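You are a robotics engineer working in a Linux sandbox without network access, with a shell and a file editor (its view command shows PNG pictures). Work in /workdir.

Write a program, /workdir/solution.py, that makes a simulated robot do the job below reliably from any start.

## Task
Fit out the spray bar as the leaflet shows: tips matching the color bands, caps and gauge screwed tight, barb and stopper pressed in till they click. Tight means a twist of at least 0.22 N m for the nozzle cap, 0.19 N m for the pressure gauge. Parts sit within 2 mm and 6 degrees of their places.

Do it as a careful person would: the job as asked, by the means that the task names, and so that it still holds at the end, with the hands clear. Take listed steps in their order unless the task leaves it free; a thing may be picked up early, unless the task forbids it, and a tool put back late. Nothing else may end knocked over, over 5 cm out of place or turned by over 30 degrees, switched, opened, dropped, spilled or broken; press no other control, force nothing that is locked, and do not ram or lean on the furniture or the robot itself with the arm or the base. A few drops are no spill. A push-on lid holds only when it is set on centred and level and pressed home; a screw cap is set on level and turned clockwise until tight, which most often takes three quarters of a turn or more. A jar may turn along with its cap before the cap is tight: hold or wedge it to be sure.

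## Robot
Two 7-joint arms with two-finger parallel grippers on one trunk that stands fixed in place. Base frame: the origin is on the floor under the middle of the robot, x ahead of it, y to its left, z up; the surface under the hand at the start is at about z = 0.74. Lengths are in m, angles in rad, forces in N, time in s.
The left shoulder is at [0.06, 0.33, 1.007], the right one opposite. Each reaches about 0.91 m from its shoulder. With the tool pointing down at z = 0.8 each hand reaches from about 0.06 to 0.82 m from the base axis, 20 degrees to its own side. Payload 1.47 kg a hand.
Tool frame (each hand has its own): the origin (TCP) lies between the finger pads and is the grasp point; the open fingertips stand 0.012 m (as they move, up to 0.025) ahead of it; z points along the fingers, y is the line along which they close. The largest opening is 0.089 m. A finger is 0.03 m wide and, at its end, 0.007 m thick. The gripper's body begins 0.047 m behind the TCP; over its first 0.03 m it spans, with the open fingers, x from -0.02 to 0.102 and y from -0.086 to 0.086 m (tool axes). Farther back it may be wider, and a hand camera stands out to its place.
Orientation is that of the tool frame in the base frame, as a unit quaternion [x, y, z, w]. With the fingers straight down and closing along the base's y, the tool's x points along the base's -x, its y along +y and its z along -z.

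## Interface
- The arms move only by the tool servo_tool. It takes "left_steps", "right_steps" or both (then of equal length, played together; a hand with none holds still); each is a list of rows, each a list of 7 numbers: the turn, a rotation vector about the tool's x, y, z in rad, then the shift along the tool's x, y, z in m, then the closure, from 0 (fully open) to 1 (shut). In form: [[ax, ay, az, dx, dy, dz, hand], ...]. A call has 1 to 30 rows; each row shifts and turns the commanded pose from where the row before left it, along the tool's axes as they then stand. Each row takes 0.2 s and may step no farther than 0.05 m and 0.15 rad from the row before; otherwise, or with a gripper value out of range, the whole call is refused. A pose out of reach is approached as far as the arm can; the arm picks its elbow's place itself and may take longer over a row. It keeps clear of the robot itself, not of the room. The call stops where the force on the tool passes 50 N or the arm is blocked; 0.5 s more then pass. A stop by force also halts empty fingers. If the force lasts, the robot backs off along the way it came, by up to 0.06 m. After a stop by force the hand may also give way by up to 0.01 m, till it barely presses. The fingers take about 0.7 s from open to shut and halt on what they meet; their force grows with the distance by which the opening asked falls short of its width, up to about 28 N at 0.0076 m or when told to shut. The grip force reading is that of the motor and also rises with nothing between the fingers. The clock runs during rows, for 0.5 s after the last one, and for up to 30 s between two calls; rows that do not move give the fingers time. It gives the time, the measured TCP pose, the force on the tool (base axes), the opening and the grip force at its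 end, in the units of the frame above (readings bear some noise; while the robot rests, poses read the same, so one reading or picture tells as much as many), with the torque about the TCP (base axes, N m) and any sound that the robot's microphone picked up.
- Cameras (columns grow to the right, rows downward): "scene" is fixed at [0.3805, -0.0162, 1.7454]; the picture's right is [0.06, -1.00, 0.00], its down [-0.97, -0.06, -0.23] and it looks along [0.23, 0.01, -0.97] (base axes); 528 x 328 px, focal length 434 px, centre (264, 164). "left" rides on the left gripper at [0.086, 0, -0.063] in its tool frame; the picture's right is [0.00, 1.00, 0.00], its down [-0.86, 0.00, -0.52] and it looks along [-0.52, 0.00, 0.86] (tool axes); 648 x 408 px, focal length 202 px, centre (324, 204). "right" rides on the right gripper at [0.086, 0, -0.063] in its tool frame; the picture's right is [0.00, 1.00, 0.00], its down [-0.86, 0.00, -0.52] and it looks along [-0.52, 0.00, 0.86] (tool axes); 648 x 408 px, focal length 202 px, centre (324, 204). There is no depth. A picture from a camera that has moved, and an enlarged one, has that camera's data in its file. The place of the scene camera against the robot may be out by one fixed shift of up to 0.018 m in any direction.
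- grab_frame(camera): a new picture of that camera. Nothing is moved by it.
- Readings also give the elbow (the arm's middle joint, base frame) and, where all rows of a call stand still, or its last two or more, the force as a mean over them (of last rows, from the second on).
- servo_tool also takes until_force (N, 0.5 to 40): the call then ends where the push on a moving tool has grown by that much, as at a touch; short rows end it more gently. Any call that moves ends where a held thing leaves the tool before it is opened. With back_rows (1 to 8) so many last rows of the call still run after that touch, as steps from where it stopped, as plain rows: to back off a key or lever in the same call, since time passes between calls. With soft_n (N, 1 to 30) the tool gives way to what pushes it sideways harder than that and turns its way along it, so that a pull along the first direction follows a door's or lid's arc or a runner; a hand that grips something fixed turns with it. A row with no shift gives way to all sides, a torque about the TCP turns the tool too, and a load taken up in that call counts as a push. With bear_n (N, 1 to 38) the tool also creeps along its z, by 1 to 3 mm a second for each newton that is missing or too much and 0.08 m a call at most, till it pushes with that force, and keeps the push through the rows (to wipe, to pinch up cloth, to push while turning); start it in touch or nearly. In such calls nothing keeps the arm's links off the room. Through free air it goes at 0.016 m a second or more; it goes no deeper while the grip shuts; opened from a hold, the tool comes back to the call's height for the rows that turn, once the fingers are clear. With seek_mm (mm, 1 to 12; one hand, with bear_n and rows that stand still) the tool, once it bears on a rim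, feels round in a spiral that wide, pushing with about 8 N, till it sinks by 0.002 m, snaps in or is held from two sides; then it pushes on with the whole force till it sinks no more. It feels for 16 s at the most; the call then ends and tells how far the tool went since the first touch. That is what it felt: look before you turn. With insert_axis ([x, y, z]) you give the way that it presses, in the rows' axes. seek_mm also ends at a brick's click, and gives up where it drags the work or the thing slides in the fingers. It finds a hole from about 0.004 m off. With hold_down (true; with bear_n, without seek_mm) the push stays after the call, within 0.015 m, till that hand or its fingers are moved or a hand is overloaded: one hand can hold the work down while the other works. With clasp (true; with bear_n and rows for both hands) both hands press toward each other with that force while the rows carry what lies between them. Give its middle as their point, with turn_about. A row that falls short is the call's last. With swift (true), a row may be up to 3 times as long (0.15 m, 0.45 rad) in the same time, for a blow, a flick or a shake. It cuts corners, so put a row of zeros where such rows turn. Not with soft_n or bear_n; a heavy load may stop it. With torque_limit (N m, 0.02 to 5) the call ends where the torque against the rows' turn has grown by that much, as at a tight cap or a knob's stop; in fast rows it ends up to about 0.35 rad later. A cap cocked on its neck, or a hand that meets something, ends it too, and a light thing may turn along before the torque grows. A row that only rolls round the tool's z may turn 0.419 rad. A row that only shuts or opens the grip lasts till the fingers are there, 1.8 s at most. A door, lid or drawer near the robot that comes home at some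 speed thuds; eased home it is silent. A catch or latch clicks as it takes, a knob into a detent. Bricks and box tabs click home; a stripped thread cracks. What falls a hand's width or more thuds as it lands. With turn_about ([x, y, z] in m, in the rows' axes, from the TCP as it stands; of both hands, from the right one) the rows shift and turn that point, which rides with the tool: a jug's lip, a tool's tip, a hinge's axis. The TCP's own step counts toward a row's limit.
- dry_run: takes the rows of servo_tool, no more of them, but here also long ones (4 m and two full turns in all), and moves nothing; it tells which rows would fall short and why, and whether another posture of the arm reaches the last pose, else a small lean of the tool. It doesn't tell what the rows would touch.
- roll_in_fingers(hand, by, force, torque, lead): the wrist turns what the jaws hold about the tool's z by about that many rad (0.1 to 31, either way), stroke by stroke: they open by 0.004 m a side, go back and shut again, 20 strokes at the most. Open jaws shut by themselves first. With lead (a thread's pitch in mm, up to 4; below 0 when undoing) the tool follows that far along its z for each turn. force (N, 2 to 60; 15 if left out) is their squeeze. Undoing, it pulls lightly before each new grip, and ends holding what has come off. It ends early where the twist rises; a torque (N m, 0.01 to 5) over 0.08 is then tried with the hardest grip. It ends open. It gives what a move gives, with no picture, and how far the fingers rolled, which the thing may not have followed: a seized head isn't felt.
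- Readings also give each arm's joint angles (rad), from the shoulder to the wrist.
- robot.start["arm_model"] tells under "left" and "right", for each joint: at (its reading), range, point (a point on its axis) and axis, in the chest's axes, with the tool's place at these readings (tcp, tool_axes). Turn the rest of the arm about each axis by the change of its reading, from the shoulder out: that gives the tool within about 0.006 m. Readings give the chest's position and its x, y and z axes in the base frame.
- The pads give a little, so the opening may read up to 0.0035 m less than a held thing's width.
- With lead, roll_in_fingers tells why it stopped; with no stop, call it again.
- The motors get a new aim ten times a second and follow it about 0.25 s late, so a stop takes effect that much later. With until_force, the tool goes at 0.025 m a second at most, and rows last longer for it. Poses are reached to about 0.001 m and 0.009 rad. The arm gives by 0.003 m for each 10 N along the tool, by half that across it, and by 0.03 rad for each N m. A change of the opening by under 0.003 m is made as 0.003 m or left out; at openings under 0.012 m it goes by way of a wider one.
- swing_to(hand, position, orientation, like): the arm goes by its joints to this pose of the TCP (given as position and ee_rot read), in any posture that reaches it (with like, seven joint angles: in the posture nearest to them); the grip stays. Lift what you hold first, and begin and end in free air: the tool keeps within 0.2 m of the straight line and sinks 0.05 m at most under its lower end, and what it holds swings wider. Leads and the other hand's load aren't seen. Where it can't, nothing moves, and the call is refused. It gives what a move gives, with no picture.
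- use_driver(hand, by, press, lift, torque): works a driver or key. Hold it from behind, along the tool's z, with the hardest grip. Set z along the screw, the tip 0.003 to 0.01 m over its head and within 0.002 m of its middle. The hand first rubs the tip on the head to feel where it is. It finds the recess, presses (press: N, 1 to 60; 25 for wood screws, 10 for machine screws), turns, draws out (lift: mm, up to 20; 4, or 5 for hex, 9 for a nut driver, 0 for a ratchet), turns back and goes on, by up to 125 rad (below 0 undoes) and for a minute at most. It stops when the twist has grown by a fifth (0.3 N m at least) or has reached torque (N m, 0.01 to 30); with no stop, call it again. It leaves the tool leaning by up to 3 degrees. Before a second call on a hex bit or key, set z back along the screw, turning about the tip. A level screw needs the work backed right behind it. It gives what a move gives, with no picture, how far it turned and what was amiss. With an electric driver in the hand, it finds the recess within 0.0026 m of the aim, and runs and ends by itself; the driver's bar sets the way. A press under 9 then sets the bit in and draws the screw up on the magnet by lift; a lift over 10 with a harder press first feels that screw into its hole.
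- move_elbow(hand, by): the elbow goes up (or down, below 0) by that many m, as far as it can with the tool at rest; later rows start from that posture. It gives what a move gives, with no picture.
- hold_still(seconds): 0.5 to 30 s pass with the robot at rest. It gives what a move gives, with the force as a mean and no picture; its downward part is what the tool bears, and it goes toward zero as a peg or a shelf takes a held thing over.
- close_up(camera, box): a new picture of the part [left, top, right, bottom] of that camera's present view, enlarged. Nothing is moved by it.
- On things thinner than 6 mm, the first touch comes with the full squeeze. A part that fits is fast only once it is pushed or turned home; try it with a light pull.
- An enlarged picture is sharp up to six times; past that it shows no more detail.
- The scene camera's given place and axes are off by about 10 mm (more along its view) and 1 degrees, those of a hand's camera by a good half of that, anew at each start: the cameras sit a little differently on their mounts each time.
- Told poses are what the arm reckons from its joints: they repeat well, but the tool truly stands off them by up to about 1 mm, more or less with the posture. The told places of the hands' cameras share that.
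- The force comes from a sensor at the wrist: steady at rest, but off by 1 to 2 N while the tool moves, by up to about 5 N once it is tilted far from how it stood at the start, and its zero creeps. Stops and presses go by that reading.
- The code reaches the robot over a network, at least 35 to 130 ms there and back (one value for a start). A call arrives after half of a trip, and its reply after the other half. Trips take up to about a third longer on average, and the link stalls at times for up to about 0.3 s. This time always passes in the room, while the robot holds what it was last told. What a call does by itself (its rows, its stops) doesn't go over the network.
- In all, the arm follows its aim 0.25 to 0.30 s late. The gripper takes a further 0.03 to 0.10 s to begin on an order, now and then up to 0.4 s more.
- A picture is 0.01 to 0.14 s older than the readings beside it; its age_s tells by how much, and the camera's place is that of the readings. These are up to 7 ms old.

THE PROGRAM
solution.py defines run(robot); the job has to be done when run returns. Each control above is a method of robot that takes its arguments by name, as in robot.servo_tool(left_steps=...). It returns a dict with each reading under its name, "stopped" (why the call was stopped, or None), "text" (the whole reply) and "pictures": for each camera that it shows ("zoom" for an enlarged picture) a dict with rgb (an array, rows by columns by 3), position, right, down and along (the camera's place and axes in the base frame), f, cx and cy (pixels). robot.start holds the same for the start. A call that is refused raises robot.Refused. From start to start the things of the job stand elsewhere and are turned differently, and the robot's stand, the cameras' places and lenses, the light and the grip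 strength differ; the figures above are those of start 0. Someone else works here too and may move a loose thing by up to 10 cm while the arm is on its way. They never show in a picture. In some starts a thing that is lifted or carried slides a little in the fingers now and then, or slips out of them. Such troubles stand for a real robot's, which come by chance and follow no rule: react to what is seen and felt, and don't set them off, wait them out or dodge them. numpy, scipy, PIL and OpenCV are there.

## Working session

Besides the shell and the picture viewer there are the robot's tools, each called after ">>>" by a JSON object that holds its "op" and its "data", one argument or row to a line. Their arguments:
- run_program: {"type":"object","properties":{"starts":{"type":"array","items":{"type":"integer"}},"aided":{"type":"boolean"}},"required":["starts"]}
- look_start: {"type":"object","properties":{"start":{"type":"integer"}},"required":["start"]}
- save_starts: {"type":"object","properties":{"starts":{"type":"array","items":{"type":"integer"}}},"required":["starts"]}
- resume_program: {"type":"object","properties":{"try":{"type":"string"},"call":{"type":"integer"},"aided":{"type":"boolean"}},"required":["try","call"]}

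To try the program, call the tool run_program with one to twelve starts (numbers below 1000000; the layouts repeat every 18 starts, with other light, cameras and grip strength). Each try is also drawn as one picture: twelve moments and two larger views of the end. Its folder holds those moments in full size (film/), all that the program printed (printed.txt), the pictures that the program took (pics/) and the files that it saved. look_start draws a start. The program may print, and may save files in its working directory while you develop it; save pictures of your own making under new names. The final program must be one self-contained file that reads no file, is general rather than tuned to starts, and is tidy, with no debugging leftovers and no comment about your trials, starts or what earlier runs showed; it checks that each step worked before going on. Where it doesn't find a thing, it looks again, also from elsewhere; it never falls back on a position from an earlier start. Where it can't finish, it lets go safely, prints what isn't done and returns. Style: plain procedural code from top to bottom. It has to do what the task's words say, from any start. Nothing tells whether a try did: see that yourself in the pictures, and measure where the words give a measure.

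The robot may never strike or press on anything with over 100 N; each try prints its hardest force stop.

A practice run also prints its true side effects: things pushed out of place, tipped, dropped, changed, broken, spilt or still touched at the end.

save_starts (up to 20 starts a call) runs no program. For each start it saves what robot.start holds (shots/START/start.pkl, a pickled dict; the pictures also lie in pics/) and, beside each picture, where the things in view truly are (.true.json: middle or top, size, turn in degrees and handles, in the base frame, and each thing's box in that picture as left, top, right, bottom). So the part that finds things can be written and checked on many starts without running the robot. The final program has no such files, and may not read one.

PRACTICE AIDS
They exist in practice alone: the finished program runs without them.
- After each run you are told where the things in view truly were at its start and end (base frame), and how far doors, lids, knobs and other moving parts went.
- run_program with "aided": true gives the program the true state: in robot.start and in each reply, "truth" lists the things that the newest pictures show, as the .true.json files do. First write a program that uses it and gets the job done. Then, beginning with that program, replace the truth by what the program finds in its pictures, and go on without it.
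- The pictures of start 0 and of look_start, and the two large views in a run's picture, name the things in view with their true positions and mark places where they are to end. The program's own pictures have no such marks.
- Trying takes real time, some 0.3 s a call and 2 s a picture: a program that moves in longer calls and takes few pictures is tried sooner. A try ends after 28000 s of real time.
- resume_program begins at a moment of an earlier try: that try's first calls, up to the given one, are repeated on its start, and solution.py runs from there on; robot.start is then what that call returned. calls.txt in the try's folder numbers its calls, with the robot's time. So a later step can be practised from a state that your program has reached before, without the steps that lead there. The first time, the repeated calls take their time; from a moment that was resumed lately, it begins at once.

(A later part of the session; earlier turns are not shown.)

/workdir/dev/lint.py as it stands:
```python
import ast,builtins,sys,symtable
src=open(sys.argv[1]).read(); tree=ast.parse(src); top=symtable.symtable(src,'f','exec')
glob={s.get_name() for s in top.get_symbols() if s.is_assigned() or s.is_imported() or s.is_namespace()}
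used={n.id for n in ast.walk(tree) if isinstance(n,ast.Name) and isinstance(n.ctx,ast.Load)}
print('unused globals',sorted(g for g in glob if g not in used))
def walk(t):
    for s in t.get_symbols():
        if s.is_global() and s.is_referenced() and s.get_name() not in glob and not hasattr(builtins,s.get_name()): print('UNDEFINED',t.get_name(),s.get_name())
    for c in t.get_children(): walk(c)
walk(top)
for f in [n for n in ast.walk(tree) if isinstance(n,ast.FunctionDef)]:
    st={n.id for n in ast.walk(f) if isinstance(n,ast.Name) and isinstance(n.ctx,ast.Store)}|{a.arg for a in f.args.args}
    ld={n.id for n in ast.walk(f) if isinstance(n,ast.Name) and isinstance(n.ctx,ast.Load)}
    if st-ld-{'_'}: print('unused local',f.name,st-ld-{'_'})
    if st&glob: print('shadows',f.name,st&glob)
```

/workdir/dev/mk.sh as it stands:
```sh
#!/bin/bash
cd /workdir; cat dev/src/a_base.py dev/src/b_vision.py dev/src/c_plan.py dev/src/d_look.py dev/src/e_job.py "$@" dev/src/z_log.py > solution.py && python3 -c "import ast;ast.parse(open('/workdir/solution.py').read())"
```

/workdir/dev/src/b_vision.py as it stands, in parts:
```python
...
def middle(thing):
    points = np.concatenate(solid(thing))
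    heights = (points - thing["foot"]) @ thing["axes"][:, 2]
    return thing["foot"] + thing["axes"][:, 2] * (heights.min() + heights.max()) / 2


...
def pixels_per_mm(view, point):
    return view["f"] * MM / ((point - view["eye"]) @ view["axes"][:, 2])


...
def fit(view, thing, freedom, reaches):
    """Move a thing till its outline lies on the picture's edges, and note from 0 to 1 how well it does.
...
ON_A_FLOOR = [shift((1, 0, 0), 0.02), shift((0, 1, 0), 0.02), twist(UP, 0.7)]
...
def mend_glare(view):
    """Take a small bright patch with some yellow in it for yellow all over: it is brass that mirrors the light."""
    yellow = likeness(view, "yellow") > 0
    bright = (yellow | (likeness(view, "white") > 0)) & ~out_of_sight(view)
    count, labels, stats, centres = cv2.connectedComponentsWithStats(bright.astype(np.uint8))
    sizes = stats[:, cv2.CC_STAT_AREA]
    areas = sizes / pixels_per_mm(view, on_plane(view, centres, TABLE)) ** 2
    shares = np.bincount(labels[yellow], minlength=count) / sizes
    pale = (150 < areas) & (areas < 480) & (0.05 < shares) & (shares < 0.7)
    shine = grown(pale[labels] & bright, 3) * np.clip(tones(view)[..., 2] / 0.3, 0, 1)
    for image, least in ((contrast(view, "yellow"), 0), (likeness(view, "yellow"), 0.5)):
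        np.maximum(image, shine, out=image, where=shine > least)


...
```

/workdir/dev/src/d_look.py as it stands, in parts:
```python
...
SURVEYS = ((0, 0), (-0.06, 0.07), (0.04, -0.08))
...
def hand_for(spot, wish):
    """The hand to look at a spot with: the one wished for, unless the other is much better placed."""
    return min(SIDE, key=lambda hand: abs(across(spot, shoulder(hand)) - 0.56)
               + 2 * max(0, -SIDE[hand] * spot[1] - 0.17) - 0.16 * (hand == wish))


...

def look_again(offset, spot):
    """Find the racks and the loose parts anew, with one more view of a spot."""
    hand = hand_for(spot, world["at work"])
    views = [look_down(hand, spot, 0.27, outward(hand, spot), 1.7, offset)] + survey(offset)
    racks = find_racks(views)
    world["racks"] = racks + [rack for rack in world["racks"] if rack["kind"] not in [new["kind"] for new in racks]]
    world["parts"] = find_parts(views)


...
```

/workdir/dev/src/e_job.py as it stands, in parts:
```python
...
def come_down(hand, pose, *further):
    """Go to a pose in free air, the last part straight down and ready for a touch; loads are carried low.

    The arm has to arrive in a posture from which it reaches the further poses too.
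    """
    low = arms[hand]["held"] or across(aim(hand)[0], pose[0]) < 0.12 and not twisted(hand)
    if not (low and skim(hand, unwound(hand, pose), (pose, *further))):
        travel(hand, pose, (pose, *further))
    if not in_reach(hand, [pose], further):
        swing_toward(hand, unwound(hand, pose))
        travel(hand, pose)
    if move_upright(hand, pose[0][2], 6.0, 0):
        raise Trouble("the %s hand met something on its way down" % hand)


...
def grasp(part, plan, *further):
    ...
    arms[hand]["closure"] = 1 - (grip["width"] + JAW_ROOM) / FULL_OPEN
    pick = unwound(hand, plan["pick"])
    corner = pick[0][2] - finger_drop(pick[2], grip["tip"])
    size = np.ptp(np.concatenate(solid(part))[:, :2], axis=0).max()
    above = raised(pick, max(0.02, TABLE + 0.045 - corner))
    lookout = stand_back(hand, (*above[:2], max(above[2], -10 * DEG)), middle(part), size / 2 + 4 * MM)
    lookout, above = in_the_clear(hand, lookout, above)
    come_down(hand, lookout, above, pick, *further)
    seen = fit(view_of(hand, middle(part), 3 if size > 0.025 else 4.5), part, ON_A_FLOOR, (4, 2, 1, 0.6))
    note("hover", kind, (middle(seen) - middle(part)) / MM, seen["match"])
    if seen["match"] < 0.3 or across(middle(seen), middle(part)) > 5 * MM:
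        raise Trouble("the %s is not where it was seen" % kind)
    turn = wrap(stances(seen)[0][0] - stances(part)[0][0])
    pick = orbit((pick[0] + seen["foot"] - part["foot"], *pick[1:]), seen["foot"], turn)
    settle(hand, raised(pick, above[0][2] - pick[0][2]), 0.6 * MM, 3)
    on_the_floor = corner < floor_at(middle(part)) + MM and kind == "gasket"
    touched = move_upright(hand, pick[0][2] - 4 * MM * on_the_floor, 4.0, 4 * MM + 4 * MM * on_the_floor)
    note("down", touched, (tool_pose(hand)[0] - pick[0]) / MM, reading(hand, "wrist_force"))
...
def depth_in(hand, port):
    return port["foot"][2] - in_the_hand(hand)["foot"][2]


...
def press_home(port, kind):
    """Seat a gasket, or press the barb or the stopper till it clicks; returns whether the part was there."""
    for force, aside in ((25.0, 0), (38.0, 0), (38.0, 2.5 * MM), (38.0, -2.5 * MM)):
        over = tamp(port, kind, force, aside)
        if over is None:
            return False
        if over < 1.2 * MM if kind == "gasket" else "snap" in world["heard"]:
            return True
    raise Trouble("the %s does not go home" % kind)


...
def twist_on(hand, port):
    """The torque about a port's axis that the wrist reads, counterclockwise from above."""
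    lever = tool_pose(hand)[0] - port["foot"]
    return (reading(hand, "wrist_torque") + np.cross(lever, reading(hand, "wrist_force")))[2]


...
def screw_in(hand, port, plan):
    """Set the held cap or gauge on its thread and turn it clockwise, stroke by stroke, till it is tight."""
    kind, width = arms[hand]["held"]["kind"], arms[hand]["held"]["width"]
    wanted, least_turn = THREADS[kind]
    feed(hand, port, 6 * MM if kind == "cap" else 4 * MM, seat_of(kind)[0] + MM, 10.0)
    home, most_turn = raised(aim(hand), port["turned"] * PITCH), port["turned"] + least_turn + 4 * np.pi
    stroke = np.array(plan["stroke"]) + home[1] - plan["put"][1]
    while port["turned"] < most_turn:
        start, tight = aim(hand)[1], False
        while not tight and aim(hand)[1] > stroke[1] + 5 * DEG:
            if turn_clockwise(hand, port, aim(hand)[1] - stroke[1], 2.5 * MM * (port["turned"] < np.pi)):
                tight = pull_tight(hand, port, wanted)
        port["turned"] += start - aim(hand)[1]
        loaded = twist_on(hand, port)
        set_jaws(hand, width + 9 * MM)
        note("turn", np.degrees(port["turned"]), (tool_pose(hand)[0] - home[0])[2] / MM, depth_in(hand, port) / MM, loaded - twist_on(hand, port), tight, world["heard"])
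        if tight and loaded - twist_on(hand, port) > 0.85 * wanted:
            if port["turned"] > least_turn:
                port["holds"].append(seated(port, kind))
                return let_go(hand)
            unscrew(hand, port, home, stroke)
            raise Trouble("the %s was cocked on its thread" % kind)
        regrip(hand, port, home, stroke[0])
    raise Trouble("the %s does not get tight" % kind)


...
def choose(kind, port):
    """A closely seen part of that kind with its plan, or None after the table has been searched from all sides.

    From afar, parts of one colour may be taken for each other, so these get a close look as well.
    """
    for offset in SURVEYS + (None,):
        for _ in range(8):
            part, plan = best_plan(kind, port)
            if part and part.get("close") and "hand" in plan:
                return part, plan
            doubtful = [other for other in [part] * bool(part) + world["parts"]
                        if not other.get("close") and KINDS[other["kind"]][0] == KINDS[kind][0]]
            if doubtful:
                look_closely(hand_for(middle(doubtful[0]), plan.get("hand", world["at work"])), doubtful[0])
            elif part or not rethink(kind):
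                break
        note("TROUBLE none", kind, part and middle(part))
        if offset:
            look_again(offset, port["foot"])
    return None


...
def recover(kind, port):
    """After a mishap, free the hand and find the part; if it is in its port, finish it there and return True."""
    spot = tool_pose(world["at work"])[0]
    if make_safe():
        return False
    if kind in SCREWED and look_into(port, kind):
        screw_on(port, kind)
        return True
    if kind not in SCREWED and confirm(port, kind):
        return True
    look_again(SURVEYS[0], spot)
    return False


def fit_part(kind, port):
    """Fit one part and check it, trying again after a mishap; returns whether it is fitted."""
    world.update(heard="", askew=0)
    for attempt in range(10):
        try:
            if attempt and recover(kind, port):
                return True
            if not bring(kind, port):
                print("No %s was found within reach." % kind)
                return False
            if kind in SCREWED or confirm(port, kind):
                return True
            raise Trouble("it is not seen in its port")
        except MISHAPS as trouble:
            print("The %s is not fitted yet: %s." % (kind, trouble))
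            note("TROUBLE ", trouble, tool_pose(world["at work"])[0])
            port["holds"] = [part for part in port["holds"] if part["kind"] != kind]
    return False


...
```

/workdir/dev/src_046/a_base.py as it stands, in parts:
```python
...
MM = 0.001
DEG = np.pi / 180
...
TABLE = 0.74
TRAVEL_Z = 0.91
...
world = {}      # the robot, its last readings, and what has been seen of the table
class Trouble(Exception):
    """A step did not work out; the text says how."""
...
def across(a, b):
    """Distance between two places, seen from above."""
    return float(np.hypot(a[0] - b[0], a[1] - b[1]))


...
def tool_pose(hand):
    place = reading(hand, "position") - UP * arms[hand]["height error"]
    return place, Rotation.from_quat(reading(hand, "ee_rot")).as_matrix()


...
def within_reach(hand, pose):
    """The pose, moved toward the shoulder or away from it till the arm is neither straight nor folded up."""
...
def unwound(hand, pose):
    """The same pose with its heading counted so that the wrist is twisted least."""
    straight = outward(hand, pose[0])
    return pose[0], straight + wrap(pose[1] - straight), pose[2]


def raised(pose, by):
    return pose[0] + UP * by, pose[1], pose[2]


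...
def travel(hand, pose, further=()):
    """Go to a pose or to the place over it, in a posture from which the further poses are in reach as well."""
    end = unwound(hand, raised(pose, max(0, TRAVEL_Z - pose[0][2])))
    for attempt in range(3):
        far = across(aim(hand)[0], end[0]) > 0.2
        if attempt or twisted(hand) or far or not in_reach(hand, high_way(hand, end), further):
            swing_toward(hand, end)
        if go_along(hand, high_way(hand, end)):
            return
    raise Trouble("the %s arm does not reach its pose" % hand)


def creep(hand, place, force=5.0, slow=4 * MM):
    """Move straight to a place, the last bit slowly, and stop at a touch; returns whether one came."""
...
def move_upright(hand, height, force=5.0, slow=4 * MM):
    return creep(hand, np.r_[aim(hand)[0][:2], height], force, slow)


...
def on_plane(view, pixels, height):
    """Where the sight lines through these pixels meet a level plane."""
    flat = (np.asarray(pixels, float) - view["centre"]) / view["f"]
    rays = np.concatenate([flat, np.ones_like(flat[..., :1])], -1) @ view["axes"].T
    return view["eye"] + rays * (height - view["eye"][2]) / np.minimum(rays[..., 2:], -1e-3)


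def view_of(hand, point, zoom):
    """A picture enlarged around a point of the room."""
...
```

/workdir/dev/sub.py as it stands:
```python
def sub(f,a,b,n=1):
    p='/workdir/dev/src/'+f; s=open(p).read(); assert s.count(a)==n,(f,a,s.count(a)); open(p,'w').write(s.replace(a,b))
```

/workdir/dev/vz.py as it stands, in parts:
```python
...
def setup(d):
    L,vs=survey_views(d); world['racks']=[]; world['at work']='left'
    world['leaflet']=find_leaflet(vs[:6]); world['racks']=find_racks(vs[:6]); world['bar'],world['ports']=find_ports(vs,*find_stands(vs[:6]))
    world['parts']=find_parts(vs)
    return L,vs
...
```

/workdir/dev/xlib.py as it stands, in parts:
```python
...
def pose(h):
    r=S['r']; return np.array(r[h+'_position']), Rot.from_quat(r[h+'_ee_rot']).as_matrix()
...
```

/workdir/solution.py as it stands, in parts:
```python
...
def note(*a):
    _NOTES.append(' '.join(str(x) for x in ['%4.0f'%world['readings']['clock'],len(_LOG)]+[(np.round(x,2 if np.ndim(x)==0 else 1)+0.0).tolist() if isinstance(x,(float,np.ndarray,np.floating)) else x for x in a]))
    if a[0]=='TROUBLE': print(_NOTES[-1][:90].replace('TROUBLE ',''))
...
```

View /workdir/v/a.png

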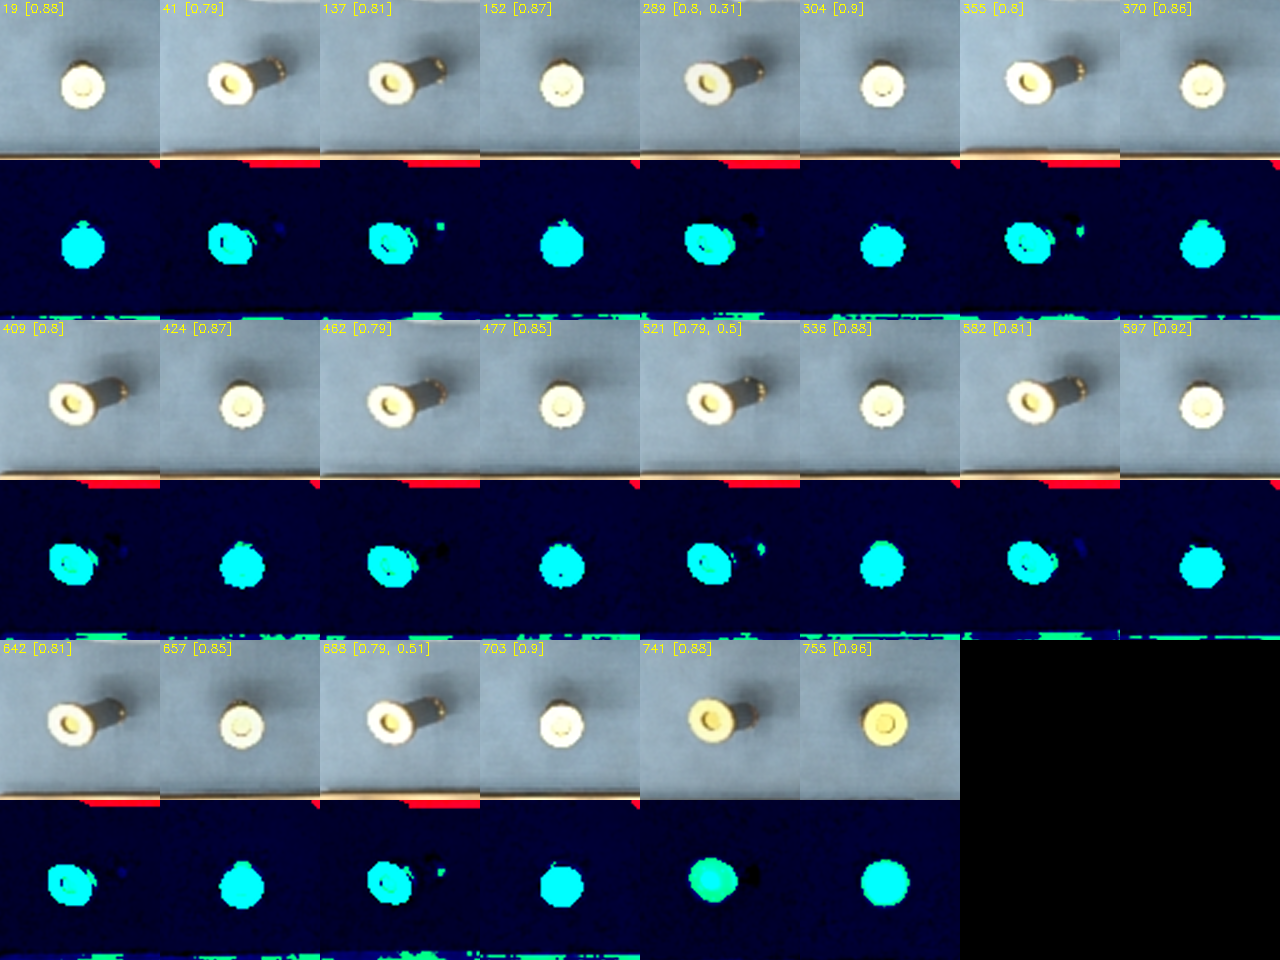

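```bash
cd /workdir && cat > /tmp/e2.py <<'EOF'
exec(open('/workdir/dev/sub.py').read())
sub('b_vision.py','''    areas = sizes / pixels_per_mm(view, on_plane(view, centres, TABLE)) ** 2
    shares = np.bincount(labels[yellow], minlength=count) / sizes
    pale = (150 < areas) & (areas < 480) & (0.05 < shares) & (shares < 0.7)
''','''    areas = sizes / pixels_per_mm(view, on_plane(view, centres, TABLE + 0.025)) ** 2
    shares = np.bincount(labels[yellow], minlength=count) / sizes
    pale = (130 < areas) & (areas < 410) & (0.05 < shares) & (shares < 0.7)
''')
sub('e_job.py','''    seen = fit(view_of(hand, middle(part), 3 if size > 0.025 else 4.5), part, ON_A_FLOOR, (4, 2, 1, 0.6))
''','''    view = view_of(hand, middle(part), 3 if size > 0.025 else 4.5)
    mend_glare(view)
    seen = fit(view, part, ON_A_FLOOR, (4, 2, 1, 0.6))
''')
# viewpoints
sub('d_look.py','''def look_again(offset, spot):
    """Find the racks and the loose parts anew, with one more view of a spot."""
    hand = hand_for(spot, world["at work"])
''','''def look_again(spot):
    """Find the racks and the loose parts anew, each time from other places, with one more view of a spot."""
    hand, offset = hand_for(spot, world["at work"]), SURVEYS[world["looks"] % len(SURVEYS)]
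    world["looks"] += 1
''')
sub('e_job.py','''    for offset in SURVEYS + (None,):
''','''    for looks_left in range(len(SURVEYS), -1, -1):
''')
sub('e_job.py','''        if offset:
            look_again(offset, port["foot"])
''','''        if looks_left:
            look_again(port["foot"])
''')
sub('e_job.py','''    look_again(SURVEYS[0], spot)
''','''    look_again(spot)
''')
sub('e_job.py','''    world.update(heard="", askew=0)
''','''    world.update(heard="", askew=0, looks=0)
''')
sub('a_base.py','''    end = unwound(hand, raised(pose, max(0, TRAVEL_Z - pose[0][2])))
''','''    end = unwound(hand, raised(pose, max(0, TRAVEL_Z - pose[0][2])))
''')
EOF
python3 /tmp/e2.py && grep -n "TROUBLE\|SHORT" runs/047_start119/notes.txt | head -20; grep -n "stopper" runs/047_start119/notes.txt | head
cat > /tmp/t8.py <<'EOF'
import sys,glob
exec(open('/workdir/dev/vz.py').read())
_m=mend_glare
for d in sys.argv[1:]:
    out=[]
    try:
        for on in (0,1):
            mend_glare=_m if on else (lambda v:None)
            L,vs=setup(d)
            out.append([(p['kind'],middle(p),p['agreed']) for p in world['parts']])
    except Exception as e:
        print(d,'ERR',e); continue
    a,b=out
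    diff=[]
    for x,y,s in ((a,b,'-'),(b,a,'+')):
        for k,m,g in x:
            same=[q for q in y if q[0]==k and across(q[1],m)<0.002]
            if not same: diff.append('%s%s %s %.2f'%(s,k,np.round(m[:2]*1e3),g))
            elif s=='+' and abs(same[0][2]-g)>0.05: diff.append('%s %.2f>%.2f'%(k,same[0][2],g))
    print(d[-12:],len(a),len(b),diff,flush=True)
EOF
(python3 /tmp/t8.py runs/044_* runs/047_* > /tmp/o1.txt 2>&1 &  python3 /tmp/t8.py runs/039_* runs/045_* > /tmp/o2.txt 2>&1; wait); cat /tmp/o1.txt /tmp/o2.txt
```

```text
30: 240 162 TROUBLE  the right arm stopped on its way: stopped in row 18 (right hand): the held thing left the tool; the commanded pose is now the measured one [0.6, 0.0, 0.8]
44: 351 249 TROUBLE  the strainer is not where it was seen [0.5, 0.0, 0.8]
250:1566 1057 SHORT [-5.0, 0.5, 2.2] [0.0, 1.2, 0.2, 0.4, -0.1, 1.7, -2.5]
251:1572 1060 SHORT [-6.2, -1.1, 3.4] [0.0, 1.1, 0.2, 0.4, -0.1, 1.6, -2.5]
252:1577 1063 SHORT [-5.9, 1.1, 2.3] [0.0, 1.2, 0.2, 0.4, -0.1, 1.7, -2.5]
253:1577 1063 TROUBLE  the right arm does not reach its pose [0.7, -0.3, 0.9]
256:1582 1069 SHORT [144.9, 4.6, -73.3] [0.0, 1.1, 0.1, 0.4, 0.0, 1.7, -2.5]
249:1547 1051 PLAN stopper [699.1, -268.0] 90 relay right 7.82 [147.8, 5.0, 35.0, 5.0] -2.5 -20.0 1.0
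257:1589 1074 sits stopper [0.7, 2.1, 0.1] 0.0
258:1644 1114 close [('stopper', 0.77)]
259:1644 1114 PLAN stopper [699.4, -267.5] 90 relay right 7.83 [147.8, -15.0, 35.0, -15.0] -23.5 -22.0 0.48
260:1666 1119 hover stopper [-0.1, -0.4, 0.0] 0.92
264:1693 1138 close [('stopper', 0.77)]
265:1693 1138 PLAN stopper [452.3, -1.8] 90  right 3.53 [36.1, -25.0, 10.0, 65.0] 7.5 -18.0 0.7
266:1696 1143 hover stopper [0.1, 0.1, 0.0] 0.74
269:1713 1153 held stopper [0.4, -0.3] 0.65 slid [4.9, -0.1, -2.3] -9.0 0.82 23.6
273:1732 1165 sits stopper [-0.2, 0.0, 0.4] 0.88
044_start100 20 20 []
044_start101 19 19 []
044_start102 19 19 []
044_start103 19 19 []
044_start104 19 19 []
044_start105 21 21 []
044_start106 20 20 []
044_start107 19 19 []
044_start108 21 21 []
044_start109 20 20 []
044_start110 20 20 []
044_start111 19 19 []
047_start119 21 21 []
047_start126 20 21 ['strainer 0.49>0.88', 'strainer 0.68>0.78', '+strainer [644. 281.] 0.76']
/039_start88 19 19 []
/039_start89 20 20 []
/039_start90 21 21 []
/039_start91 19 19 ['strainer 0.62>0.79']
/039_start92 19 19 []
/039_start93 19 19 []
/039_start94 21 21 []
/039_start95 19 19 []
/039_start96 19 19 []
/039_start97 20 20 []
/039_start98 20 20 ['strainer 0.53>0.74']
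/039_start99 19 19 ['-yellow tip [623. 358.] 0.37', '+strainer [624. 357.] 0.82', 'strainer 0.72>0.78']
045_start106 22 22 []
045_start112 21 21 ['strainer 0.45>0.62']
045_start113 19 19 []
045_start114 19 19 []
045_start115 20 20 []
045_start116 21 21 []
```

```bash
cd /workdir && cat > /tmp/e3.py <<'EOF'
exec(open('/workdir/dev/sub.py').read())
sub('a_base.py','''    end = unwound(hand, raised(pose, max(0, TRAVEL_Z - pose[0][2])))
''','''    end = within_reach(hand, unwound(hand, raised(pose, max(0, TRAVEL_Z - pose[0][2]))))
''')
sub('e_job.py','''    if move_upright(hand, pose[0][2], 6.0, 0):
        raise Trouble("the %s hand met something on its way down" % hand)
''','''    if creep(hand, pose[0], 6.0, 0):
        raise Trouble("the %s hand met something on its way down" % hand)
''')
sub('e_job.py','''        if over < 1.2 * MM if kind == "gasket" else "snap" in world["heard"]:
            return True
''','''        if kind == "gasket" and over < 1.2 * MM:
            return True
        if kind != "gasket" and "snap" in world["heard"]:
            print("The %s has clicked home." % kind)
            return True
''')
sub('e_job.py','''        note("turn", np.degrees(port["turned"]), (tool_pose(hand)[0] - home[0])[2] / MM, depth_in(hand, port) / MM, loaded - twist_on(hand, port), tight, world["heard"])
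        if tight and loaded - twist_on(hand, port) > 0.85 * wanted:
            if port["turned"] > least_turn:
''','''        torque = loaded - twist_on(hand, port)
        note("turn", np.degrees(port["turned"]), (tool_pose(hand)[0] - home[0])[2] / MM, depth_in(hand, port) / MM, torque, tight, world["heard"])
        if tight and torque > 0.85 * wanted:
            if port["turned"] > least_turn:
                print("The %s is tight: %.2f N m after %.0f degrees." % (kind, torque, port["turned"] / DEG))
''')
EOF
python3 /tmp/e3.py && grep -n "def skim" -A 14 dev/src/e_job.py && python3 dev/fin.py && python3 dev/lint.py solution.py | grep -v shadows; diff dev/final_046.py solution.py
```

```text
65:def skim(hand, end, further):
66-    """Move over to a pose, or to the place above it, as low as is safe; returns whether the arm could."""
67-    poses = [aim(hand)] + leg(aim(hand), end, 0.015, 0.08)
68-    poses = off_the_bar(poses) if arms[hand]["held"] else poses
69-    poses[1:-1] = [within_reach(hand, pose) for pose in poses[1:-1]]
70-    least = [TABLE + 0.03 + finger_drop(lean, 0.025) for _, _, lean in poses]
71-    heights = maximum_filter1d(np.maximum(least, clear_heights(hand, poses, 3, 0.012)), 5)
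72-    heights[[0, -1]] = np.maximum(heights[[0, -1]], (poses[0][0][2], end[0][2]))
73-    apart = np.abs(np.subtract.outer(range(len(poses)), range(len(poses))))
74-    heights = (heights - 0.02 * apart).max(1)
75-    poses = [raised(pose, height - pose[0][2]) for pose, height in zip(poses, heights)]
76-    return in_reach(hand, poses, further) and go_along(hand, poses)
77-
78-
79-def stand_back(hand, pose, target, size):
2164 lines; 0 over 120
unused globals ['_', 'run']
282c282
<     end = unwound(hand, raised(pose, max(0, TRAVEL_Z - pose[0][2])))
---
>     end = within_reach(hand, unwound(hand, raised(pose, max(0, TRAVEL_Z - pose[0][2]))))
1037a1038,1051
> def mend_glare(view):
>     """Take a small bright patch with some yellow in it for yellow all over: it is brass that mirrors the light."""
>     yellow = likeness(view, "yellow") > 0
>     bright = (yellow | (likeness(view, "white") > 0)) & ~out_of_sight(view)
>     count, labels, stats, centres = cv2.connectedComponentsWithStats(bright.astype(np.uint8))
>     sizes = stats[:, cv2.CC_STAT_AREA]
>     areas = sizes / pixels_per_mm(view, on_plane(view, centres, TABLE + 0.025)) ** 2
>     shares = np.bincount(labels[yellow], minlength=count) / sizes
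>     pale = (130 < areas) & (areas < 410) & (0.05 < shares) & (shares < 0.7)
>     shine = grown(pale[labels] & bright, 3) * np.clip(tones(view)[..., 2] / 0.3, 0, 1)
>     for image, least in ((contrast(view, "yellow"), 0), (likeness(view, "yellow"), 0.5)):
>         np.maximum(image, shine, out=image, where=shine > least)
> 
> 
1042a1057,1058
>         mend_glare(view)
>     for view in views:
1435,1437c1451,1454
< def look_again(offset, spot):
<     """Find the racks and the loose parts anew, with one more view of a spot."""
<     hand = hand_for(spot, world["at work"])
---
> def look_again(spot):
>     """Find the racks and the loose parts anew, each time from other places, with one more view of a spot."""
>     hand, offset = hand_for(spot, world["at work"]), SURVEYS[world["looks"] % len(SURVEYS)]
>     world["looks"] += 1
1561c1578
<     if move_upright(hand, pose[0][2], 6.0, 0):
---
>     if creep(hand, pose[0], 6.0, 0):
1597c1614,1616
<     seen = fit(view_of(hand, middle(part), 3 if size > 0.025 else 4.5), part, ON_A_FLOOR, (4, 2, 1, 0.6))
---
>     view = view_of(hand, middle(part), 3 if size > 0.025 else 4.5)
>     mend_glare(view)
>     seen = fit(view, part, ON_A_FLOOR, (4, 2, 1, 0.6))
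1829c1848,1851
<         if over < 1.2 * MM if kind == "gasket" else "snap" in world["heard"]:
---
>         if kind == "gasket" and over < 1.2 * MM:
>             return True
>         if kind != "gasket" and "snap" in world["heard"]:
>             print("The %s has clicked home." % kind)
1917c1939,1940
<         if tight and loaded - twist_on(hand, port) > 0.85 * wanted:
---
>         torque = loaded - twist_on(hand, port)
>         if tight and torque > 0.85 * wanted:
1918a1942
>                 print("The %s is tight: %.2f N m after %.0f degrees." % (kind, torque, port["turned"] / DEG))
1985c2009
<     for offset in SURVEYS + (None,):
---
>     for looks_left in range(len(SURVEYS), -1, -1):
1996,1997c2020,2021
<         if offset:
<             look_again(offset, port["foot"])
---
>         if looks_left:
>             look_again(port["foot"])
2064c2088
<     look_again(SURVEYS[0], spot)
---
>     look_again(spot)
2070c2094
<     world.update(heard="", askew=0)
---
>     world.update(heard="", askew=0, looks=0)
```

```bash
cd /workdir && cp solution.py dev/final_048.py && cp -r dev/src dev/src_048
```

```text
(no output)
```

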